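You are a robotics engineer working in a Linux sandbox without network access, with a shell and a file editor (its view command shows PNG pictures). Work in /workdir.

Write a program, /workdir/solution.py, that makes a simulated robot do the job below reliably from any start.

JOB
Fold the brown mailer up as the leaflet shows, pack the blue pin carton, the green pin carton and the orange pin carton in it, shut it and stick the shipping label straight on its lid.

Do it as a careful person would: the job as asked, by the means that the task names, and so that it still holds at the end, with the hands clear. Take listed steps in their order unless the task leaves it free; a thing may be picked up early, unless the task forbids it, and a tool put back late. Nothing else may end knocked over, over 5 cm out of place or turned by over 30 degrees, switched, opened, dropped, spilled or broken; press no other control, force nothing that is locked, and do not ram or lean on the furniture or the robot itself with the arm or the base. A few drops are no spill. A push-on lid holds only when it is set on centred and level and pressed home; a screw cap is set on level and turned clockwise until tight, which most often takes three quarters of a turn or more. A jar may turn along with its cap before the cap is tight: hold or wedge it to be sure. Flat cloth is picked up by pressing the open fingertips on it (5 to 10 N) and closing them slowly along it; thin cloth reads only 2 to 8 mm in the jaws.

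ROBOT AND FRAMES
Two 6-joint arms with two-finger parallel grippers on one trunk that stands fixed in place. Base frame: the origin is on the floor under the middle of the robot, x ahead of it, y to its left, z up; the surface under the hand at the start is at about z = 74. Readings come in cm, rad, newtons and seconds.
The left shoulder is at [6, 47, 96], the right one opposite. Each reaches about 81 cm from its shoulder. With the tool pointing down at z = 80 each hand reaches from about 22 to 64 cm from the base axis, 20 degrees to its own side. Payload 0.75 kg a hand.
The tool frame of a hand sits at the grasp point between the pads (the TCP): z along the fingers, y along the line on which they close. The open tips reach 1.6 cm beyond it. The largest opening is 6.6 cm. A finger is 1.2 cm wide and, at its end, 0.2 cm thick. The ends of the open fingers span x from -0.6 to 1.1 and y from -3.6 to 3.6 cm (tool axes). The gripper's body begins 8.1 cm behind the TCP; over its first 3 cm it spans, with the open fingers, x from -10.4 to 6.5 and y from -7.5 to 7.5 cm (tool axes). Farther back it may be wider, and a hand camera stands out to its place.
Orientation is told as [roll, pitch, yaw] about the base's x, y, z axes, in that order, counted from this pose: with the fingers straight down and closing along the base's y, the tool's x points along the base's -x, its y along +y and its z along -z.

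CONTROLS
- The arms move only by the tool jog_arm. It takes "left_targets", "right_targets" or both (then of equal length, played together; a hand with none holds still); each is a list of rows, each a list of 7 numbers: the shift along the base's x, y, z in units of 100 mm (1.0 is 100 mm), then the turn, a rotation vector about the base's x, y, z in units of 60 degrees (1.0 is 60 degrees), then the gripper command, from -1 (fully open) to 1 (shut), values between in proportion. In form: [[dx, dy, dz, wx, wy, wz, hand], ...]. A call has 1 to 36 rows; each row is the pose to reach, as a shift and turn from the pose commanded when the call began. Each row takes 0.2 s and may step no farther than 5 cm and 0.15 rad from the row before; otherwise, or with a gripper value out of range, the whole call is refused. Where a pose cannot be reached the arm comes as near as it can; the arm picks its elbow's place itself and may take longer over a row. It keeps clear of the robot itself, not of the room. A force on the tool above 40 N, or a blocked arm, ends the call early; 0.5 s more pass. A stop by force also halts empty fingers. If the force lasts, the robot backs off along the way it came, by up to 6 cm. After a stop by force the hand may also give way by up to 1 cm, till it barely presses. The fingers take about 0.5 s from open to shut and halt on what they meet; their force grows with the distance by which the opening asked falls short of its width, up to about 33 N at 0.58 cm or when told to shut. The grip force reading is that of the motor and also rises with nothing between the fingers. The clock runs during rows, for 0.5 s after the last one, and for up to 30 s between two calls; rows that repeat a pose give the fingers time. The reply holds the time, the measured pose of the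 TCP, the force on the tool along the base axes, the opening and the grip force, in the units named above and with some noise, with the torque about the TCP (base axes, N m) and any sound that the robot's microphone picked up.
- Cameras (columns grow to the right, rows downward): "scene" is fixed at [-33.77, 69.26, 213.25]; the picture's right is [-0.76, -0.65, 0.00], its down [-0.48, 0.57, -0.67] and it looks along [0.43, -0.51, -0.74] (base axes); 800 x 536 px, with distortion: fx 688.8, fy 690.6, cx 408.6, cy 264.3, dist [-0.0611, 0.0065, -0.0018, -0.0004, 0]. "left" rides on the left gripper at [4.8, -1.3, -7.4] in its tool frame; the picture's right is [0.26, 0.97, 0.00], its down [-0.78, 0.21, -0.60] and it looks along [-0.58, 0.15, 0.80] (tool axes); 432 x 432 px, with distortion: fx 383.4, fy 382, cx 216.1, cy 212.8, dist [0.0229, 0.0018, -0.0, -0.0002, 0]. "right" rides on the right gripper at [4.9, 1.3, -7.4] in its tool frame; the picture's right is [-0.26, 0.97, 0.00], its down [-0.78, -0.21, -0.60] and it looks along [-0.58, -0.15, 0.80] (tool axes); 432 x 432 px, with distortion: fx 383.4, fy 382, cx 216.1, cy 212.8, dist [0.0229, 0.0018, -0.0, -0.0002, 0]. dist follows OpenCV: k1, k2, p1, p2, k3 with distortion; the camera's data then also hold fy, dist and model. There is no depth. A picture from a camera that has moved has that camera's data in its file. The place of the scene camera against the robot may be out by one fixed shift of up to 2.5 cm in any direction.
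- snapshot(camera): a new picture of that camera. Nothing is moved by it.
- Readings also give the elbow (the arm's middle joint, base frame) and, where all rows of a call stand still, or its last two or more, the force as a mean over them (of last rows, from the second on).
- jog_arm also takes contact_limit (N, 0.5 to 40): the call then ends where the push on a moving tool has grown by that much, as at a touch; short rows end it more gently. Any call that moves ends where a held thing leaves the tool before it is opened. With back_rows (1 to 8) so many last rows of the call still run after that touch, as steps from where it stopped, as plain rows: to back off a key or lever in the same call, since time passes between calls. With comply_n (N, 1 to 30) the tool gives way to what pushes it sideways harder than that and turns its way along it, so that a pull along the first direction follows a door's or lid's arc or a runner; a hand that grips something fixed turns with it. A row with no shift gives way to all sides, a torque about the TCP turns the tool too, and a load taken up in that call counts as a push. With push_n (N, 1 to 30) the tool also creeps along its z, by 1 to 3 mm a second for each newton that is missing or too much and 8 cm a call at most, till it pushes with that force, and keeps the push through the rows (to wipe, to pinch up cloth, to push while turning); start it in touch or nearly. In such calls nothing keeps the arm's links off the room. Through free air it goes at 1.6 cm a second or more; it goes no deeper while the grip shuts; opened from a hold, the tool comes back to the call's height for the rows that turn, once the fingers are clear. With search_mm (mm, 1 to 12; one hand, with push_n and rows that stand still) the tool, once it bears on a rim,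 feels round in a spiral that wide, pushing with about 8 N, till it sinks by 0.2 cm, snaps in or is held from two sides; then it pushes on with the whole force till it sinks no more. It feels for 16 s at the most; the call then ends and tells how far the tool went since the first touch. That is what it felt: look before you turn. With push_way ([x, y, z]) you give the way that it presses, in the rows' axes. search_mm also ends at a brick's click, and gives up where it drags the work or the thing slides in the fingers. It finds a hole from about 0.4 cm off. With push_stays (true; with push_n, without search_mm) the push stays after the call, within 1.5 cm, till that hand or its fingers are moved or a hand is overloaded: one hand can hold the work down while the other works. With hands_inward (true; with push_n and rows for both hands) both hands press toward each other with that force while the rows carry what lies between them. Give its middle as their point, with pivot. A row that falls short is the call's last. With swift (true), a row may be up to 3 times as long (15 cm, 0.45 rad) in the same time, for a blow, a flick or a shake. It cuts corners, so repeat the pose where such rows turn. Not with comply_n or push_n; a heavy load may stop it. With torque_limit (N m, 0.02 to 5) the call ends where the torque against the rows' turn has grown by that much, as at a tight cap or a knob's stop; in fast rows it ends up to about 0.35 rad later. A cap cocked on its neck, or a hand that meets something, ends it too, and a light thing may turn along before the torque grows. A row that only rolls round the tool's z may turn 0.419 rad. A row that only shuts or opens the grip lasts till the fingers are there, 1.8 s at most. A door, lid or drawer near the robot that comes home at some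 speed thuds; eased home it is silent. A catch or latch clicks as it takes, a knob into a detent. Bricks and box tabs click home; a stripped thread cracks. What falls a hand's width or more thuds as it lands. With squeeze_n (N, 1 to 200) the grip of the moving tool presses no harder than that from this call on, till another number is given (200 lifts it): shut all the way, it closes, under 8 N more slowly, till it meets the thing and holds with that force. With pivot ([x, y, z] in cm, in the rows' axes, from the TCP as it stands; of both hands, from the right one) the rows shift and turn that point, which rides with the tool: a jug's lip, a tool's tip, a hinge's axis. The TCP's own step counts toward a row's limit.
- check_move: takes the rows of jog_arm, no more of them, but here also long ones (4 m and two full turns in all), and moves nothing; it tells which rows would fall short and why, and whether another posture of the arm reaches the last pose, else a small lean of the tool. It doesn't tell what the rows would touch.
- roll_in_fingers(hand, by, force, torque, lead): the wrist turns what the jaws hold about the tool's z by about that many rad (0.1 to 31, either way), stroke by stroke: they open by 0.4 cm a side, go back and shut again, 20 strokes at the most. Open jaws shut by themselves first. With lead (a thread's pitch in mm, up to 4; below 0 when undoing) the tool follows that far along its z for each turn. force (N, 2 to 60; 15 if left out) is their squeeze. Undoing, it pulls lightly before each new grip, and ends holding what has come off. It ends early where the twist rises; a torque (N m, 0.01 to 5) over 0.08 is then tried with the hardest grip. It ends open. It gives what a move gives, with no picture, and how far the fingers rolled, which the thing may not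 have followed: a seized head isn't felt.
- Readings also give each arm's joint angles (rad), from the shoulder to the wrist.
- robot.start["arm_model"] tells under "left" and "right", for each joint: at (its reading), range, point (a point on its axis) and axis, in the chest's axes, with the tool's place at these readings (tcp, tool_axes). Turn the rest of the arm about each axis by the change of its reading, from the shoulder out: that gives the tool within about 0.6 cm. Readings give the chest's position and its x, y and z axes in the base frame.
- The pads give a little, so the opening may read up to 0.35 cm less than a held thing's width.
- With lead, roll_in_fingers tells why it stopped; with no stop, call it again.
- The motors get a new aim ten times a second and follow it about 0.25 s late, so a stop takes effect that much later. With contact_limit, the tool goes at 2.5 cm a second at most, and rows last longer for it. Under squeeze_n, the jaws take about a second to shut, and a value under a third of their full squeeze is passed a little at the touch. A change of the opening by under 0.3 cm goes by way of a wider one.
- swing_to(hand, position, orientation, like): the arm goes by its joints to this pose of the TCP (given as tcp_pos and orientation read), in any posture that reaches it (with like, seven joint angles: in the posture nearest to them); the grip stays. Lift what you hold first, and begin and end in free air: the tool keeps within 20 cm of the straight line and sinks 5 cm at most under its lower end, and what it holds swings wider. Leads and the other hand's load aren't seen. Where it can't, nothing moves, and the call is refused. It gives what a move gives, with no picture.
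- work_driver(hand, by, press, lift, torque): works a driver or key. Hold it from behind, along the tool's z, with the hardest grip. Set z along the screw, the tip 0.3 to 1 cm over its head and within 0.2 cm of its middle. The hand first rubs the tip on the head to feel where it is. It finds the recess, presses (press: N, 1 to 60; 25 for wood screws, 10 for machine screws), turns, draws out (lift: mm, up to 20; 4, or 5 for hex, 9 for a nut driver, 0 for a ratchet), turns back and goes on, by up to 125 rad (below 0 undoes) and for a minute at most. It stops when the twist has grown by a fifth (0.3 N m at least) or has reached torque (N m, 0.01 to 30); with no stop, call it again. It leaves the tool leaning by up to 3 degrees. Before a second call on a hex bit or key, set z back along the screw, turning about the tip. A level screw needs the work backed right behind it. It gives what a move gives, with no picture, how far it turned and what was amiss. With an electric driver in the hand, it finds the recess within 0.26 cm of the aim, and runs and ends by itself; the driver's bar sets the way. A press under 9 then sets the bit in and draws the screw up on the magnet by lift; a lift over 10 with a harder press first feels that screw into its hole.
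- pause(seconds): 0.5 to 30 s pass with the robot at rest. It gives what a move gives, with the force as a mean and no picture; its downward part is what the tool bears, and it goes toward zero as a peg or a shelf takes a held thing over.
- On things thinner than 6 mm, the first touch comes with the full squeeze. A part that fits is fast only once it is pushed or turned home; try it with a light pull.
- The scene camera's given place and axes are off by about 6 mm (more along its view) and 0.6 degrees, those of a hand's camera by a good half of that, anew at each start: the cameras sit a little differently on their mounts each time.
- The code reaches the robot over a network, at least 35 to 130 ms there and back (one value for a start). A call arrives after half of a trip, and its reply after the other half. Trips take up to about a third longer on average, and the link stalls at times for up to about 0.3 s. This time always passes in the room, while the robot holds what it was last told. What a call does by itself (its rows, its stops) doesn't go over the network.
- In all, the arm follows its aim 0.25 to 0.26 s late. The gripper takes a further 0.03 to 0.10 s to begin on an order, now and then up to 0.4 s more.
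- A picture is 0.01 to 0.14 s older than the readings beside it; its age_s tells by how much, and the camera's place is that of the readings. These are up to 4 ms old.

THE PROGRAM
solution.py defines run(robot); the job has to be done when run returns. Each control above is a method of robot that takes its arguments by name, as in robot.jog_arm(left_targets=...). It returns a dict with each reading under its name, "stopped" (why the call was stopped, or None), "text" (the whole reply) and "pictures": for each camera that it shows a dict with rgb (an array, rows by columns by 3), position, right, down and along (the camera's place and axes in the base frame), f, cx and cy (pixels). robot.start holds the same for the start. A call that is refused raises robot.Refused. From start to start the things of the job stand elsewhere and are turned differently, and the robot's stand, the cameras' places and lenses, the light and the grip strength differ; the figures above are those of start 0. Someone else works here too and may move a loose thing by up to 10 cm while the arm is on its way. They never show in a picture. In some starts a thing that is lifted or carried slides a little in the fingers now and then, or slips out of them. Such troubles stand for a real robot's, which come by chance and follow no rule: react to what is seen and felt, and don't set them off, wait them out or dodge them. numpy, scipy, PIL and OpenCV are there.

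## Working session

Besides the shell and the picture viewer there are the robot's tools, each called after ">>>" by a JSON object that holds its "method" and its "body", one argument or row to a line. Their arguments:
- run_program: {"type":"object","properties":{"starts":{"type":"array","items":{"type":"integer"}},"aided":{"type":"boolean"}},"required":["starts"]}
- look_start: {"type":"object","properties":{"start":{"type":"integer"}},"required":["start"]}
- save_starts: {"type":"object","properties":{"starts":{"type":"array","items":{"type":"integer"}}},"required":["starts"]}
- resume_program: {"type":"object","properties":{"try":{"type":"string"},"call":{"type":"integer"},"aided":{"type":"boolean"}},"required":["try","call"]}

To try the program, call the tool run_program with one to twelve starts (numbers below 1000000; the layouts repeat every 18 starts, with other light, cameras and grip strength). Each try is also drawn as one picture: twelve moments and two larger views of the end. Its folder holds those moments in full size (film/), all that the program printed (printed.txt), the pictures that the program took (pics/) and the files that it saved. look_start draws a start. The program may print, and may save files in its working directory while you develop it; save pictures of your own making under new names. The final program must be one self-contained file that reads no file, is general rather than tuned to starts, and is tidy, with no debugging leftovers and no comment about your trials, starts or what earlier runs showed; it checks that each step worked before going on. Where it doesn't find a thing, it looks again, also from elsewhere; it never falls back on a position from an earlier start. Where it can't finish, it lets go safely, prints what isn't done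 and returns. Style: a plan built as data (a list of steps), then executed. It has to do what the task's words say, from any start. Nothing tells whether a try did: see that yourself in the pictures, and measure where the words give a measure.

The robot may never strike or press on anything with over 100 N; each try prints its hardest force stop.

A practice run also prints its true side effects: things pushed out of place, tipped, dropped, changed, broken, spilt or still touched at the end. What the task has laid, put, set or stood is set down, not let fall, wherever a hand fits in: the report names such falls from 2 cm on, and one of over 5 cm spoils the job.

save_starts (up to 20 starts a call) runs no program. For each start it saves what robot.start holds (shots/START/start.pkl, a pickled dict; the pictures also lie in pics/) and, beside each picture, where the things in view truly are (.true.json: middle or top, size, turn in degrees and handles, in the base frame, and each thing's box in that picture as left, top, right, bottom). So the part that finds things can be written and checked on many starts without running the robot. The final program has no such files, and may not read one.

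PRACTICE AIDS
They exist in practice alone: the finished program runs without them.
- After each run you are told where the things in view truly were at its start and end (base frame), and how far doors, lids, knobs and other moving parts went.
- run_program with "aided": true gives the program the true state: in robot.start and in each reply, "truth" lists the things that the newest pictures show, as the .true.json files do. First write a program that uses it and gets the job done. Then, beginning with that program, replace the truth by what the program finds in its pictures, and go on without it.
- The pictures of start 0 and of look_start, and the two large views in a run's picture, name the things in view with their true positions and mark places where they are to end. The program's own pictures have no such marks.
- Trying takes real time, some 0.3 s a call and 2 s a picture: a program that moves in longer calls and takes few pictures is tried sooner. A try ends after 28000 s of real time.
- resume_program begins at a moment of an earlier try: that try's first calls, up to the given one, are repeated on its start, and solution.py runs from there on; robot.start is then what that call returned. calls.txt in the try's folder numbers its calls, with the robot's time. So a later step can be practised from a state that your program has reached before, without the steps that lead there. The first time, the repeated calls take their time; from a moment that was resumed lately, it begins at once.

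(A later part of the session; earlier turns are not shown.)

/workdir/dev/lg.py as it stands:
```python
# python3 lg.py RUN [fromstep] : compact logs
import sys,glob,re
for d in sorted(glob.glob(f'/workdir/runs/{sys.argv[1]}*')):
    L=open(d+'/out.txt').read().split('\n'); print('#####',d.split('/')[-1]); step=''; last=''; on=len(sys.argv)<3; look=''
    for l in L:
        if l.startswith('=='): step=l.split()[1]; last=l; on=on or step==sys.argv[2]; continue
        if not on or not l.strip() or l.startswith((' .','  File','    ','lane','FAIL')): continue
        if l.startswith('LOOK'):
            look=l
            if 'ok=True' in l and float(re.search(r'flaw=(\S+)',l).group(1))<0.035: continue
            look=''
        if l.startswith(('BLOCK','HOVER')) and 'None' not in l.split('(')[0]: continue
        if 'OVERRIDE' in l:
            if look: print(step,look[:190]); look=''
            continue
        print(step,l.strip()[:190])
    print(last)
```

>>> {"method": "run_program", "body": {
  "starts": [7,2,13,0,5,10],
  "aided": true
}}

```text
start 7: the program ran to its end; ended at 601 s after 330 calls; force stops 2, the hardest at 45 N; side effects: none; picture: runs/077_start7/film.png
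truly, at the start (base frame, cm): brown mailer middle [34.5, -1.0, 74.1], turned -88.0 degrees; blue pin carton middle [51.0, 28.6, 74.8], turned -180.0 degrees; brown mailer inside top [34.9, -1.0, 74.3], turned -88.0 degrees; green pin carton middle [52.8, 21.8, 74.8], turned -9.0 degrees; orange pin carton middle [55.2, 35.8, 74.8], turned -17.0 degrees; shipping label middle [43.1, -52.7, 81.5], turned -108.0 degrees; brown mailer right outer wall middle [35.1, -15.5, 74.1], turned to -0.0 degrees (shut 90.0, open 0.0); brown mailer left inner wall middle [33.7, 21.4, 74.1], turned to 0.0 degrees (shut 90.0, open 0.0); brown mailer right front ear middle [25.8, -14.4, 74.1], turned to -0.0 degrees (shut 90.0, open 0.0); brown mailer left wall top middle [33.8, 17.5, 74.1], turned to 0.0 degrees (shut 90.0, open 0.0); brown mailer right wall top middle [35.2, -19.5, 74.1], turned to 0.0 degrees (shut 90.0, open 0.0); brown mailer front wall middle [25.2, -1.4, 74.1], turned to -0.0 degrees (shut 90.0, open 0.0); brown mailer right back ear middle [44.2, -13.7, 74.1], turned to 0.0 degrees (shut 90.0, open 0.0); brown mailer left outer wall middle [34.0, 13.5, 74.1], turned to -0.0 degrees (shut 90.0, open 0.0); brown mailer back wall middle [43.8, -0.7, 74.1], turned to -0.0 degrees (shut 90.0, open 0.0); brown mailer left back ear middle [43.2, 12.3, 74.1], turned to 0.0 degrees (shut 90.0, open 0.0)
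truly, at the end (base frame, cm): brown mailer middle [42.2, -1.6, 74.1], turned 43.0 degrees; blue pin carton middle [43.4, -2.6, 75.1], turned -139.0 degrees; green pin carton middle [42.9, -2.6, 78.3], turned 42.0 degrees; orange pin carton middle [43.0, -2.3, 76.7], turned 42.0 degrees; shipping label middle [43.1, -52.7, 81.5], turned -108.0 degrees; brown mailer tuck flap middle [41.0, -0.2, 91.8], turned to 98.3 degrees (shut 90.0, open 0.0); brown mailer left lid wing middle [31.9, -7.0, 86.8], turned to 55.0 degrees (shut 90.0, open 0.0); brown mailer lid middle [38.6, 2.3, 86.9], turned to 1.0 degrees (shut 90.0, open 0.0); brown mailer right lid wing middle [48.4, 8.3, 86.8], turned to 56.8 degrees (shut 90.0, open 0.0); brown mailer left wall top middle [34.5, -8.7, 81.5], turned to 84.4 degrees (shut 90.0, open 0.0); brown mailer left inner wall middle [34.8, -8.5, 77.9], turned to 95.0 degrees (shut 90.0, open 0.0); brown mailer left outer wall middle [34.3, -9.0, 77.8], turned to 89.6 degrees (shut 90.0, open 0.0); brown mailer right wall top middle [50.0, 5.6, 81.5], turned to 86.5 degrees (shut 90.0, open 0.0); brown mailer back wall middle [38.4, 2.5, 77.8], turned to 91.0 degrees (shut 90.0, open 0.0); brown mailer front wall middle [46.4, -6.0, 77.8], turned to 83.3 degrees (shut 90.0, open 0.0); brown mailer right back ear middle [47.9, 7.8, 77.6], turned to 89.5 degrees (shut 90.0, open 0.0)
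truly, parts that move: brown mailer right outer wall turns from 90 (shut) to 0 (open) degrees: -0 at the start, -3.6 to 90.6 on the way, 89.6 at the end; brown mailer left inner wall turns from 90 (shut) to 0 (open) degrees: 0 at the start, -0.1 to 136.6 on the way, 95 at the end; brown mailer right front ear turns from 90 (shut) to 0 (open) degrees: -0 at the start, -0 to 158.2 on the way, 89.9 at the end; brown mailer left wall top turns from 90 (shut) to 0 (open) degrees: 0 at the start, -3.4 to 96.4 on the way, 84.4 at the end; brown mailer right wall top turns from 90 (shut) to 0 (open) degrees: 0 at the start, -3.5 to 86.6 on the way, 86.5 at the end; brown mailer front wall turns from 90 (shut) to 0 (open) degrees: -0 at the start, -0 to 100.9 on the way, 83.3 at the end; brown mailer right back ear turns from 90 (shut) to 0 (open) degrees: 0 at the start, -25 to 158.9 on the way, 89.5 at the end; brown mailer left outer wall turns from 90 (shut) to 0 (open) degrees: -0 at the start, -3.6 to 90.4 on the way, 89.6 at the end

start 2: the program ran to its end; ended at 419 s after 237 calls; force stops 2, the hardest at 44 N; side effects: mailer front is still touched; picture: runs/077_start2/film.png
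truly, at the start (base frame, cm): brown mailer middle [32.5, 13.6, 74.1], turned -110.0 degrees; blue pin carton middle [45.3, 55.8, 74.8], turned 16.0 degrees; brown mailer inside top [32.9, 13.4, 74.3], turned -110.0 degrees; green pin carton middle [51.7, 34.1, 74.8], turned -104.0 degrees; orange pin carton middle [26.7, 43.2, 74.8], turned 39.0 degrees; shipping label middle [49.5, -32.1, 81.5], turned -67.0 degrees; brown mailer right outer wall middle [27.5, 0.0, 74.1], turned to -0.0 degrees (shut 90.0, open 0.0); brown mailer right wall top middle [26.2, -3.8, 74.1], turned to 0.0 degrees (shut 90.0, open 0.0); brown mailer right back ear middle [36.6, -1.8, 74.1], turned to 0.0 degrees (shut 90.0, open 0.0); brown mailer right inner wall middle [24.8, -7.5, 74.1], turned to 0.0 degrees (shut 90.0, open 0.0); brown mailer back wall middle [41.3, 10.4, 74.1], turned to -0.0 degrees (shut 90.0, open 0.0); brown mailer front wall middle [23.8, 16.8, 74.1], turned to -0.0 degrees (shut 90.0, open 0.0); brown mailer right lid wing middle [45.5, -4.4, 74.1], turned to 0.0 degrees (shut 90.0, open 0.0); brown mailer lid middle [49.8, 7.3, 74.1], turned to -0.0 degrees (shut 90.0, open 0.0); brown mailer left inner wall middle [40.2, 34.6, 74.1], turned to 0.0 degrees (shut 90.0, open 0.0); brown mailer left wall top middle [38.8, 30.9, 74.1], turned to 0.0 degrees (shut 90.0, open 0.0)
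truly, at the end (base frame, cm): brown mailer middle [44.3, -4.3, 74.2], turned -96.0 degrees; blue pin carton middle [45.3, 55.8, 74.8], turned 16.0 degrees; brown mailer inside top [44.7, -4.4, 74.3], turned -96.0 degrees; green pin carton middle [52.3, 45.8, 74.8], turned 180.0 degrees; orange pin carton middle [26.4, 49.9, 74.8], turned 30.0 degrees; shipping label middle [49.5, -32.1, 81.5], turned -67.0 degrees; brown mailer right front ear middle [39.9, -14.4, 77.8], turned to 89.5 degrees (shut 90.0, open 0.0); brown mailer front wall middle [38.5, -3.7, 77.8], turned to 86.6 degrees (shut 90.0, open 0.0); brown mailer right inner wall middle [43.2, -14.4, 78.0], turned to 99.2 degrees (shut 90.0, open 0.0); brown mailer right outer wall middle [43.2, -15.1, 77.8], turned to 89.7 degrees (shut 90.0, open 0.0); brown mailer right wall top middle [43.2, -14.8, 81.5], turned to 80.1 degrees (shut 90.0, open 0.0); brown mailer left inner wall middle [45.9, 10.4, 82.2], turned to 7.4 degrees (shut 90.0, open 0.0); brown mailer right back ear middle [46.3, -15.1, 77.6], turned to 89.5 degrees (shut 90.0, open 0.0); brown mailer left lid wing middle [51.2, 7.4, 86.9], turned to -0.9 degrees (shut 90.0, open 0.0); brown mailer left wall top middle [46.1, 12.2, 78.7], turned to 76.3 degrees (shut 90.0, open 0.0); brown mailer back wall middle [49.9, -4.9, 77.8], turned to 90.7 degrees (shut 90.0, open 0.0)
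truly, parts that move: brown mailer right outer wall turns from 90 (shut) to 0 (open) degrees: -0 at the start, -3.6 to 90.4 on the way, 89.7 at the end; brown mailer right wall top turns from 90 (shut) to 0 (open) degrees: 0 at the start, -3.4 to 92.5 on the way, 80.1 at the end; brown mailer right back ear turns from 90 (shut) to 0 (open) degrees: 0 at the start, -36.1 to 161.9 on the way, 89.5 at the end; brown mailer right inner wall turns from 90 (shut) to 0 (open) degrees: 0 at the start, 0 to 133.5 on the way, 99.2 at the end; brown mailer back wall turns from 90 (shut) to 0 (open) degrees: -0 at the start, -0 to 151.1 on the way, 90.7 at the end; brown mailer front wall turns from 90 (shut) to 0 (open) degrees: -0 at the start, -0.1 to 101.2 on the way, 86.6 at the end; brown mailer right lid wing turns from 90 (shut) to 0 (open) degrees: 0 at the start, 0 to 0.1 on the way, 0.1 at the end; brown mailer lid turns from 90 (shut) to 0 (open) degrees: -0 at the start, -0 to 8.2 on the way, 1 at the end

start 13: the program ran to its end; ended at 402 s after 213 calls; force stops 2, the hardest at 42 N; side effects: mailer front is still touched; picture: runs/077_start13/film.png
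truly, at the start (base frame, cm): brown mailer middle [28.0, 8.6, 74.1], turned -82.0 degrees; blue pin carton middle [50.4, 32.8, 74.8], turned -150.0 degrees; brown mailer inside top [28.4, 8.7, 74.3], turned -82.0 degrees; green pin carton middle [27.0, 43.8, 74.8], turned 9.0 degrees; orange pin carton middle [49.8, 48.2, 74.8], turned -15.0 degrees; shipping label middle [32.5, -36.3, 81.5], turned -60.0 degrees; brown mailer right outer wall middle [30.1, -5.7, 74.1], turned to -0.0 degrees (shut 90.0, open 0.0); brown mailer right wall top middle [30.7, -9.7, 74.1], turned to 0.0 degrees (shut 90.0, open 0.0); brown mailer right front ear middle [20.8, -5.6, 74.1], turned to -0.0 degrees (shut 90.0, open 0.0); brown mailer right back ear middle [39.0, -3.0, 74.1], turned to 0.0 degrees (shut 90.0, open 0.0); brown mailer front wall middle [18.9, 7.3, 74.1], turned to -0.0 degrees (shut 90.0, open 0.0); brown mailer right inner wall middle [31.2, -13.6, 74.1], turned to 0.0 degrees (shut 90.0, open 0.0); brown mailer back wall middle [37.3, 9.9, 74.1], turned to -0.0 degrees (shut 90.0, open 0.0); brown mailer left lid wing middle [44.5, 23.5, 74.1], turned to 0.0 degrees (shut 90.0, open 0.0); brown mailer right lid wing middle [48.0, -1.1, 74.1], turned to 0.0 degrees (shut 90.0, open 0.0); brown mailer left back ear middle [35.3, 22.8, 74.1], turned to 0.0 degrees (shut 90.0, open 0.0)
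truly, at the end (base frame, cm): brown mailer middle [43.8, -4.2, 74.2], turned -98.0 degrees; blue pin carton middle [39.8, 55.9, 74.8], turned -150.0 degrees; brown mailer inside top [44.2, -4.3, 74.3], turned -98.0 degrees; green pin carton middle [27.0, 43.8, 74.8], turned 9.0 degrees; orange pin carton middle [49.8, 48.2, 74.8], turned -15.0 degrees; shipping label middle [32.5, -36.3, 81.5], turned -60.0 degrees; brown mailer right front ear middle [39.1, -14.1, 77.7], turned to 89.5 degrees (shut 90.0, open 0.0); brown mailer front wall middle [38.1, -3.4, 77.8], turned to 88.0 degrees (shut 90.0, open 0.0); brown mailer right inner wall middle [42.4, -14.2, 78.0], turned to 100.2 degrees (shut 90.0, open 0.0); brown mailer right outer wall middle [42.3, -14.9, 77.8], turned to 89.7 degrees (shut 90.0, open 0.0); brown mailer right wall top middle [42.3, -14.6, 81.5], turned to 79.1 degrees (shut 90.0, open 0.0); brown mailer right back ear middle [45.4, -15.0, 77.6], turned to 89.5 degrees (shut 90.0, open 0.0); brown mailer left inner wall middle [46.0, 10.7, 82.2], turned to 8.0 degrees (shut 90.0, open 0.0); brown mailer left lid wing middle [51.0, 7.3, 86.9], turned to -0.9 degrees (shut 90.0, open 0.0); brown mailer left wall top middle [46.2, 12.3, 78.6], turned to 73.0 degrees (shut 90.0, open 0.0); brown mailer back wall middle [49.4, -5.0, 77.8], turned to 90.7 degrees (shut 90.0, open 0.0)
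truly, parts that move: brown mailer right outer wall turns from 90 (shut) to 0 (open) degrees: -0 at the start, -3.3 to 92.1 on the way, 89.7 at the end; brown mailer right wall top turns from 90 (shut) to 0 (open) degrees: 0 at the start, -3.6 to 93 on the way, 79.1 at the end; brown mailer right front ear turns from 90 (shut) to 0 (open) degrees: -0 at the start, -0 to 156.1 on the way, 89.5 at the end; brown mailer right back ear turns from 90 (shut) to 0 (open) degrees: 0 at the start, -32.7 to 165.6 on the way, 89.5 at the end; brown mailer front wall turns from 90 (shut) to 0 (open) degrees: -0 at the start, -0 to 102.5 on the way, 88 at the end; brown mailer right inner wall turns from 90 (shut) to 0 (open) degrees: 0 at the start, 0 to 131.4 on the way, 100.2 at the end; brown mailer back wall turns from 90 (shut) to 0 (open) degrees: -0 at the start, -0 to 150.1 on the way, 90.7 at the end; brown mailer left lid wing turns from 90 (shut) to 0 (open) degrees: 0 at the start, -0.9 to 1.2 on the way, -0.9 at the end

start 0: the program ran to its end; ended at 141 s after 121 calls; force stops 2, the hardest at 40 N; side effects: none; picture: runs/077_start0/film.png
truly, at the start (base frame, cm): brown mailer middle [32.5, -18.5, 74.1], turned -100.0 degrees; blue pin carton middle [54.3, 12.3, 74.8], turned 23.0 degrees; brown mailer inside top [32.9, -18.6, 74.3], turned -100.0 degrees; green pin carton middle [39.7, 23.6, 74.8], turned -7.0 degrees; orange pin carton middle [59.0, 23.6, 74.8], turned -173.0 degrees; shipping label middle [36.9, -55.5, 81.5], turned -114.0 degrees; brown mailer left inner wall middle [36.5, 3.6, 74.1], turned to 0.0 degrees (shut 90.0, open 0.0); brown mailer left wall top middle [35.8, -0.3, 74.1], turned to 0.0 degrees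 (shut 90.0, open 0.0); brown mailer left outer wall middle [35.1, -4.2, 74.1], turned to -0.0 degrees (shut 90.0, open 0.0); brown mailer left front ear middle [25.8, -4.1, 74.1], turned to -0.0 degrees (shut 90.0, open 0.0); brown mailer left back ear middle [43.8, -7.3, 74.1], turned to 0.0 degrees (shut 90.0, open 0.0); brown mailer right outer wall middle [29.9, -32.8, 74.1], turned to -0.0 degrees (shut 90.0, open 0.0); brown mailer right back ear middle [39.2, -32.9, 74.1], turned to 0.0 degrees (shut 90.0, open 0.0); brown mailer back wall middle [41.7, -20.2, 74.1], turned to -0.0 degrees (shut 90.0, open 0.0); brown mailer right wall top middle [29.2, -36.7, 74.1], turned to 0.0 degrees (shut 90.0, open 0.0); brown mailer right front ear middle [21.2, -29.7, 74.1], turned to -0.0 degrees (shut 90.0, open 0.0)
truly, at the end (base frame, cm): brown mailer middle [32.2, -0.5, 74.2], turned -89.0 degrees; blue pin carton middle [44.8, 44.5, 74.8], turned 30.0 degrees; brown mailer inside top [32.6, -0.5, 74.3], turned -89.0 degrees; green pin carton middle [38.9, 34.5, 74.8], turned 0.0 degrees; orange pin carton middle [55.0, 36.5, 74.8], turned 150.0 degrees; shipping label middle [36.9, -55.5, 81.5], turned -114.0 degrees; brown mailer right inner wall middle [32.5, -22.9, 74.2], turned to -0.5 degrees (shut 90.0, open 0.0); brown mailer right wall top middle [32.5, -18.9, 74.2], turned to -0.2 degrees (shut 90.0, open 0.0); brown mailer left inner wall middle [31.8, 21.9, 74.2], turned to -0.3 degrees (shut 90.0, open 0.0); brown mailer left wall top middle [31.9, 18.0, 74.2], turned to -0.3 degrees (shut 90.0, open 0.0); brown mailer right outer wall middle [32.4, -15.0, 74.2], turned to 0.5 degrees (shut 90.0, open 0.0); brown mailer right front ear middle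 [23.2, -13.6, 74.2], turned to 0.1 degrees (shut 90.0, open 0.0); brown mailer left outer wall middle [31.9, 14.0, 74.2], turned to 0.3 degrees (shut 90.0, open 0.0); brown mailer left front ear middle [22.8, 12.4, 74.2], turned to 0.1 degrees (shut 90.0, open 0.0); brown mailer right back ear middle [41.5, -13.3, 74.2], turned to 0.1 degrees (shut 90.0, open 0.0); brown mailer left back ear middle [41.1, 12.7, 74.2], turned to 0.1 degrees (shut 90.0, open 0.0)
truly, parts that move: brown mailer left inner wall turns from 90 (shut) to 0 (open) degrees: 0 at the start, -0.3 to 6.9 on the way, -0.3 at the end; brown mailer left wall top turns from 90 (shut) to 0 (open) degrees: 0 at the start, -0.3 to 5.2 on the way, -0.3 at the end; brown mailer left outer wall turns from 90 (shut) to 0 (open) degrees: -0 at the start, -0 to 0.3 on the way, 0.3 at the end; brown mailer left front ear turns from 90 (shut) to 0 (open) degrees: -0 at the start, -0 to 0.1 on the way, 0.1 at the end; brown mailer left back ear turns from 90 (shut) to 0 (open) degrees: 0 at the start, 0 to 0.1 on the way, 0.1 at the end; brown mailer right outer wall turns from 90 (shut) to 0 (open) degrees: -0 at the start, -0 to 0.5 on the way, 0.5 at the end; brown mailer right back ear turns from 90 (shut) to 0 (open) degrees: 0 at the start, 0 to 0.1 on the way, 0.1 at the end; brown mailer back wall turns from 90 (shut) to 0 (open) degrees: -0 at the start, -0 to -0 on the way, -0 at the end

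start 5: the program ran to its end; ended at 283 s after 169 calls; force stops 4, the hardest at 56 N; side effects: mailer front is still touched; picture: runs/077_start5/film.png
truly, at the start (base frame, cm): brown mailer middle [30.0, -4.6, 74.1], turned -74.0 degrees; blue pin carton middle [40.6, 30.5, 74.8], turned -8.0 degrees; brown mailer inside top [30.4, -4.5, 74.3], turned -74.0 degrees; green pin carton middle [33.8, 37.0, 74.8], turned 3.0 degrees; orange pin carton middle [42.5, 49.4, 74.8], turned -54.0 degrees; shipping label middle [45.7, -34.4, 81.5], turned -85.0 degrees; brown mailer front wall middle [21.1, -7.1, 74.1], turned to -0.0 degrees (shut 90.0, open 0.0); brown mailer back wall middle [39.0, -2.1, 74.1], turned to -0.0 degrees (shut 90.0, open 0.0); brown mailer left lid wing middle [44.4, 12.3, 74.1], turned to 0.0 degrees (shut 90.0, open 0.0); brown mailer right outer wall middle [33.9, -18.6, 74.1], turned to -0.0 degrees (shut 90.0, open 0.0); brown mailer right front ear middle [24.7, -19.6, 74.1], turned to -0.0 degrees (shut 90.0, open 0.0); brown mailer left outer wall middle [26.1, 9.4, 74.1], turned to -0.0 degrees (shut 90.0, open 0.0); brown mailer right back ear middle [42.3, -14.7, 74.1], turned to 0.0 degrees (shut 90.0, open 0.0); brown mailer right wall top middle [35.0, -22.4, 74.1], turned to 0.0 degrees (shut 90.0, open 0.0); brown mailer left back ear middle [35.3, 10.4, 74.1], turned to 0.0 degrees (shut 90.0, open 0.0); brown mailer left wall top middle [25.0, 13.2, 74.1], turned to 0.0 degrees (shut 90.0, open 0.0)
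truly, at the end (base frame, cm): brown mailer middle [44.1, 11.0, 74.2], turned -89.0 degrees; blue pin carton middle [55.9, 46.5, 74.8], turned -30.0 degrees; green pin carton middle [32.5, 41.8, 74.8], turned 0.0 degrees; orange pin carton middle [42.5, 49.4, 74.8], turned -54.0 degrees; shipping label middle [45.7, -34.4, 81.5], turned -85.0 degrees; brown mailer left front ear middle [38.0, 23.9, 77.7], turned to 0.0 degrees (shut 90.0, open 0.0); brown mailer front wall middle [38.2, 10.9, 77.8], turned to 86.0 degrees (shut 90.0, open 0.0); brown mailer left outer wall middle [43.9, 25.5, 74.2], turned to 0.3 degrees (shut 90.0, open 0.0); brown mailer right lid wing middle [52.5, -1.3, 86.6], turned to 0.1 degrees (shut 90.0, open 0.0); brown mailer right inner wall middle [44.3, -1.1, 82.0], turned to 67.0 degrees (shut 90.0, open 0.0); brown mailer right wall top middle [44.3, -4.4, 80.2], turned to 38.0 degrees (shut 90.0, open 0.0); brown mailer left wall top middle [43.8, 29.4, 74.2], turned to 0.5 degrees (shut 90.0, open 0.0); brown mailer left back ear middle [50.3, 24.1, 77.6], turned to -0.2 degrees (shut 90.0, open 0.0); brown mailer left inner wall middle [43.8, 32.8, 76.1], turned to 32.0 degrees (shut 90.0, open 0.0); brown mailer back wall middle [50.5, 11.1, 77.7], turned to 78.3 degrees (shut 90.0, open 0.0); brown mailer right outer wall middle [44.3, -2.2, 77.0], turned to 51.3 degrees (shut 90.0, open 0.0)
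truly, parts that move: brown mailer front wall turns from 90 (shut) to 0 (open) degrees: -0 at the start, -3.8 to 100.4 on the way, 86 at the end; brown mailer back wall turns from 90 (shut) to 0 (open) degrees: -0 at the start, -0 to 143 on the way, 78.3 at the end; brown mailer left lid wing turns from 90 (shut) to 0 (open) degrees: 0 at the start, 0 to 0.3 on the way, 0.3 at the end; brown mailer right outer wall turns from 90 (shut) to 0 (open) degrees: -0 at the start, -0.1 to 90.4 on the way, 51.3 at the end; brown mailer right front ear turns from 90 (shut) to 0 (open) degrees: -0 at the start, -0 to 158.5 on the way, 85.9 at the end; brown mailer left outer wall turns from 90 (shut) to 0 (open) degrees: -0 at the start, -0.1 to 2.7 on the way, 0.3 at the end; brown mailer right back ear turns from 90 (shut) to 0 (open) degrees: 0 at the start, -14 to 159.6 on the way, 106.6 at the end; brown mailer right wall top turns from 90 (shut) to 0 (open) degrees: 0 at the start, -3.6 to 67 on the way, 38 at the end

start 10: the program ran to its end; ended at 275 s after 161 calls; force stops 2, the hardest at 46 N; side effects: mailer front is still touched; picture: runs/077_start10/film.png
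truly, at the start (base frame, cm): brown mailer middle [34.1, -7.0, 74.1], turned -72.0 degrees; blue pin carton middle [54.7, 21.0, 74.8], turned -43.0 degrees; brown mailer inside top [34.4, -6.8, 74.3], turned -72.0 degrees; green pin carton middle [33.3, 28.4, 74.8], turned 25.0 degrees; orange pin carton middle [40.0, 44.4, 74.8], turned 114.0 degrees; shipping label middle [35.6, -43.1, 81.5], turned -113.0 degrees; brown mailer front wall middle [25.2, -9.8, 74.1], turned to -0.0 degrees (shut 90.0, open 0.0); brown mailer back wall middle [42.9, -4.1, 74.1], turned to -0.0 degrees (shut 90.0, open 0.0); brown mailer right outer wall middle [38.5, -20.8, 74.1], turned to -0.0 degrees (shut 90.0, open 0.0); brown mailer left inner wall middle [27.2, 14.4, 74.1], turned to 0.0 degrees (shut 90.0, open 0.0); brown mailer right front ear middle [29.3, -22.2, 74.1], turned to -0.0 degrees (shut 90.0, open 0.0); brown mailer right back ear middle [46.7, -16.6, 74.1], turned to 0.0 degrees (shut 90.0, open 0.0); brown mailer left wall top middle [28.4, 10.6, 74.1], turned to 0.0 degrees (shut 90.0, open 0.0); brown mailer left back ear middle [38.8, 8.2, 74.1], turned to 0.0 degrees (shut 90.0, open 0.0); brown mailer right wall top middle [39.7, -24.6, 74.1], turned to 0.0 degrees (shut 90.0, open 0.0); brown mailer left outer wall middle [29.6, 6.8, 74.1], turned to -0.0 degrees (shut 90.0, open 0.0)
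truly, at the end (base frame, cm): brown mailer middle [44.5, 3.2, 74.2], turned -86.0 degrees; blue pin carton middle [56.1, 34.4, 74.8], turned -30.0 degrees; brown mailer inside top [44.9, 3.2, 74.3], turned -86.0 degrees; green pin carton middle [31.9, 40.1, 74.8], turned 90.0 degrees; orange pin carton middle [40.0, 44.4, 74.8], turned 114.0 degrees; shipping label middle [35.6, -43.1, 81.5], turned -113.0 degrees; brown mailer left front ear middle [37.7, 15.7, 77.7], turned to 0.1 degrees (shut 90.0, open 0.0); brown mailer front wall middle [38.8, 2.8, 77.8], turned to 88.0 degrees (shut 90.0, open 0.0); brown mailer left outer wall middle [43.4, 17.7, 74.2], turned to 0.1 degrees (shut 90.0, open 0.0); brown mailer right inner wall middle [45.5, -9.0, 81.9], turned to 72.0 degrees (shut 90.0, open 0.0); brown mailer right lid wing middle [53.7, -8.5, 86.6], turned to 0.1 degrees (shut 90.0, open 0.0); brown mailer right wall top middle [45.7, -12.2, 80.2], turned to 33.7 degrees (shut 90.0, open 0.0); brown mailer left back ear middle [49.9, 16.7, 77.6], turned to -0.5 degrees (shut 90.0, open 0.0); brown mailer left wall top middle [43.1, 21.6, 74.2], turned to 0.6 degrees (shut 90.0, open 0.0); brown mailer back wall middle [50.9, 3.7, 77.7], turned to 78.0 degrees (shut 90.0, open 0.0); brown mailer right outer wall middle [45.5, -9.9, 77.0], turned to 50.7 degrees (shut 90.0, open 0.0)
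truly, parts that move: brown mailer front wall turns from 90 (shut) to 0 (open) degrees: -0 at the start, -0 to 102 on the way, 88 at the end; brown mailer back wall turns from 90 (shut) to 0 (open) degrees: -0 at the start, -0 to 142.1 on the way, 78 at the end; brown mailer right outer wall turns from 90 (shut) to 0 (open) degrees: -0 at the start, -3 to 90.9 on the way, 50.7 at the end; brown mailer left inner wall turns from 90 (shut) to 0 (open) degrees: 0 at the start, -0.1 to 72.3 on the way, 32.8 at the end; brown mailer right front ear turns from 90 (shut) to 0 (open) degrees: -0 at the start, -0 to 158.9 on the way, 85.9 at the end; brown mailer right back ear turns from 90 (shut) to 0 (open) degrees: 0 at the start, -12.2 to 165.9 on the way, 101.1 at the end; brown mailer left wall top turns from 90 (shut) to 0 (open) degrees: 0 at the start, 0 to 9.2 on the way, 0.6 at the end; brown mailer left back ear turns from 90 (shut) to 0 (open) degrees: 0 at the start, -12.2 to 0.1 on the way, -0.5 at the end
```

```bash
cd /workdir/dev; python3 lg.py 077
```

```text
##### 077_start0
place_blank ! 61 ['stopped in row 3 (right hand): the force on the tool passed its limit at 40 N (the readings are from after the stop); the commanded pose is now the measured one']
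place_blank place_blank: the arms were stopped: stopped in row 3 (right hand): the force on the tool passed its limit at 40 N (the readings are from after the stop); the commanded pose is now the measur
squeeze_flaps ! 91 ['stopped in row 5 (left hand): the force on the tool passed its limit at 40 N (the readings are from after the stop); the commanded pose is now the measured one']
squeeze_flaps squeeze_flaps: the arms were stopped: stopped in row 5 (left hand): the force on the tool passed its limit at 40 N (the readings are from after the stop); the commanded pose is now the measu
squeeze_flaps squeeze_flaps: the left flap has not come up
squeeze_flaps squeeze_flaps: the left flap has not come up
squeeze_flaps GAVE UP
== squeeze_flaps call 86 t 95.9
##### 077_start10
crease_back LOOK 4 [85] l ok=True flaw=0.015 m=66 sh=0.57 e[-0.03 -0.16] y0.7 Lbe=-1-9
lock_side_right ! 141 ['stopped in row 9 (right hand): the held thing left the tool; the commanded pose is now the measured one']
lock_side_right lock_side: the right wall has not clicked home
lock_side_right ! 155 ['stopped in row 4 (right hand): the force on the tool passed its limit at 46 N (the readings are from after the stop); the commanded pose is now the measured one']
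lock_side_right lock_side: the arms were stopped: stopped in row 4 (right hand): the force on the tool passed its limit at 46 N (the readings are from after the stop); the commanded pose is now the measured
lock_side_right ! 159 ['stopped in row 5 (right hand): the force on the tool passed its limit at 41 N (the readings are from after the stop); the commanded pose is now the measured one']
lock_side_right lock_side: the arms were stopped: stopped in row 5 (right hand): the force on the tool passed its limit at 41 N (the readings are from after the stop); the commanded pose is now the measured
lock_side_right GAVE UP
== lock_side_right call 135 t 227.9
##### 077_start13
fold_ear_right_front LOOK 8 [109] r ok=True flaw=0.006 m=130 sh=0.94 e[0.17 0.09] y0.3 back=67-0 front=85-4
lock_side_right ! 132 ['stopped in row 9 (right hand): the held thing left the tool; the commanded pose is now the measured one']
lock_side_right ! 136 ['heard: click, click']
lock_side_right LOOK 10 [139] r ok=True flaw=0.009 m=110 sh=0.85 e[0.09 0.17] y0.0 back=85-1 front=85-5 Rfe=90-10
shift_tray_42_-2_25 LOOK 13 [154] l ok=True flaw=0.001 m=111 sh=0.94 e[ 0.35 -0.11] y-0.5 back=85-0 front=89-5
lock_side_left lock_side: the left wall has not clicked home
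lock_side_left ! 207 ['stopped in row 4 (left hand): the force on the tool passed its limit at 42 N (the readings are from after the stop); the commanded pose is now the measured one']
lock_side_left lock_side: the arms were stopped: stopped in row 4 (left hand): the force on the tool passed its limit at 42 N (the readings are from after the stop); the commanded pose is now the measured 
lock_side_left ! 211 ['stopped in row 6 (left hand): the force on the tool passed its limit at 41 N (the readings are from after the stop); the commanded pose is now the measured one']
lock_side_left lock_side: the arms were stopped: stopped in row 6 (left hand): the force on the tool passed its limit at 41 N (the readings are from after the stop); the commanded pose is now the measured 
lock_side_left GAVE UP
== lock_side_left call 188 t 350.7
##### 077_start2
squeeze_flaps squeeze_flaps: the left flap has not come up
lock_side_right ! 154 ['stopped in row 9 (right hand): the held thing left the tool; the commanded pose is now the measured one']
lock_side_right ! 159 ['heard: click, click']
take_wall_right LOOK 13 [167] r ok=True flaw=0.002 m=133 sh=0.88 e[-0.34  0.26] y0.2 Rbe=90-7 Rfe=90-9
shift_tray_42_-2_25 LOOK 15 [176] l ok=True flaw=0.001 m=76 sh=0.83 e[-0.18  0.06] y0.5 back=84-1 front=88-7 Rbe=90-7 Ro=90-4 Rt=80-4
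fold_ear_left_front LOOK 17 [190] l ok=True flaw=0.000 m=77 sh=0.88 e[-0.18  0.1 ] y0.3 back=84-1 front=88-5 Rbe=90-7 Ro=90-5 Rt=80-6
square_walls_left LOOK 19 [201] l ok=True flaw=0.002 m=105 sh=0.77 e[-0.23  0.13] y0.1 back=91+0 front=87-0 Rbe=90-7 Ri=99-4 Ro=90-5 Rt=80-9
roll_side_left ! 207 ['stopped in row 2 (left hand): the held thing left the tool; the commanded pose is now the measured one']
lock_side_left ! 217 ['stopped in row 9 (left hand): the held thing left the tool; the commanded pose is now the measured one']
lock_side_left lock_side: the left wall has not clicked home
lock_side_left ! 231 ['stopped in row 4 (left hand): the force on the tool passed its limit at 40 N (the readings are from after the stop); the commanded pose is now the measured one']
lock_side_left lock_side: the arms were stopped: stopped in row 4 (left hand): the force on the tool passed its limit at 40 N (the readings are from after the stop); the commanded pose is now the measured 
lock_side_left ! 235 ['stopped in row 5 (left hand): the force on the tool passed its limit at 44 N (the readings are from after the stop); the commanded pose is now the measured one']
lock_side_left lock_side: the arms were stopped: stopped in row 5 (left hand): the force on the tool passed its limit at 44 N (the readings are from after the stop); the commanded pose is now the measured 
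lock_side_left GAVE UP
== lock_side_left call 211 t 370.4
##### 077_start5
crease_back ! 78 ['stopped in row 4 (left hand): the force on the tool passed its limit at 47 N (the readings are from after the stop); the commanded pose is now the measured one']
crease_back crease_back: the arms were stopped: stopped in row 4 (left hand): the force on the tool passed its limit at 47 N (the readings are from after the stop); the commanded pose is now the measure
crease_back ! 82 ['stopped in row 4 (left hand): the force on the tool passed its limit at 56 N (the readings are from after the stop); the commanded pose is now the measured one']
crease_back crease_back: the arms were stopped: stopped in row 4 (left hand): the force on the tool passed its limit at 56 N (the readings are from after the stop); the commanded pose is now the measure
lock_side_right lock_side: the right wall has not clicked home
lock_side_right ! 163 ['stopped in row 6 (right hand): the force on the tool passed its limit at 41 N (the readings are from after the stop); the commanded pose is now the measured one']
lock_side_right lock_side: the arms were stopped: stopped in row 6 (right hand): the force on the tool passed its limit at 41 N (the readings are from after the stop); the commanded pose is now the measured
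lock_side_right ! 167 ['stopped in row 7 (right hand): the force on the tool passed its limit at 42 N (the readings are from after the stop); the commanded pose is now the measured one']
lock_side_right lock_side: the arms were stopped: stopped in row 7 (right hand): the force on the tool passed its limit at 42 N (the readings are from after the stop); the commanded pose is now the measured
lock_side_right GAVE UP
== lock_side_right call 144 t 234.7
##### 077_start7
squeeze_flaps squeeze_flaps: the left flap has not come up
lock_side_right ! 165 ['heard: click, click']
take_wall_right LOOK 13 [173] r ok=True flaw=0.005 m=123 sh=0.85 e[0.36 0.12] y-0.4 front=86-6 Rbe=90-9 Rfe=90-5
fold_ear_left_front LOOK 17 [196] l ok=True flaw=0.000 m=98 sh=0.92 e[0.29 0.12] y-0.3 back=83-1 front=87-5 Rfe=90-5
lock_side_left ! 219 ['stopped in row 8 (left hand): the held thing left the tool; the commanded pose is now the measured one']
lock_side_left ! 223 ['heard: click, click']
lock_side_left LOOK 19 [226] l ok=True flaw=0.002 m=73 sh=0.73 e[0.23 0.03] y-0.3 back=91-1 front=86-4 Rfe=90-5 Ri=101-4
pack_carton2 LOOK 21 [244] l ok=True flaw=0.000 m=117 sh=0.84 e[0.26 0.1 ] y0.7 front=82-1 Lbe=90-6 Lfe=90-8 Rt=78-4
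pack_carton3 ! 265 ['stopped in row 8 (left hand): the held thing left the tool; the commanded pose is now the measured one']
pack_carton3 pack_carton: the carton is not in the hand
fold_tuck LOOK 25 [292] lr ok=True flaw=0.026 m=466 sh=0.90 e[0.26 0.25] y0.4 Lt=82-5 Rfe=90-10 Rt=82-10
start_wings LOOK 26 [299] lr ok=True flaw=0.025 m=465 sh=0.91 e[0.3  0.23] y0.1 Lt=82-9 Rt=82-5
guide_wings LOOK 27 [306] lr ok=True flaw=0.056 m=532 sh=0.90 e[0.22 0.14] y0.0 Lfe=90-6 Li=97+6 Rfe=90-11 Rt=82-6
shut_lid ! 309 ['stopped in row 4 (left hand): the held thing left the tool; the commanded pose is now the measured one']
shut_lid ! 310 ['stopped in row 1 (left hand): the held thing left the tool; the commanded pose is now the measured one']
shut_lid ! 313 ['stopped in row 32 (left hand): the force on the tool passed its limit at 45 N (the readings are from after the stop); the commanded pose is now the measured one']
shut_lid shut_lid: the arms were stopped: stopped in row 32 (left hand): the force on the tool passed its limit at 45 N (the readings are from after the stop); the commanded pose is now the measured 
shut_lid ! 317 ['stopped in row 15 (left hand): the force on the tool passed its limit at 45 N (the readings are from after the stop); the commanded pose is now the measured one']
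shut_lid shut_lid: the arms were stopped: stopped in row 15 (left hand): the force on the tool passed its limit at 45 N (the readings are from after the stop); the commanded pose is now the measured 
shut_lid LOOK 28 [328] lr ok=False flaw=0.604 m=18 sh=0.04 e[-3.88  3.73] y-133.6 back=91-3 Lbe=90-6 Lfe=90-6 Li=95+8 Lw=55+28 lid=1+12 Rw=57+25 tuck=98-7
shut_lid shut_lid: the lid crease stands at 1 degrees
shut_lid GAVE UP
== shut_lid call 306 t 542.2
```

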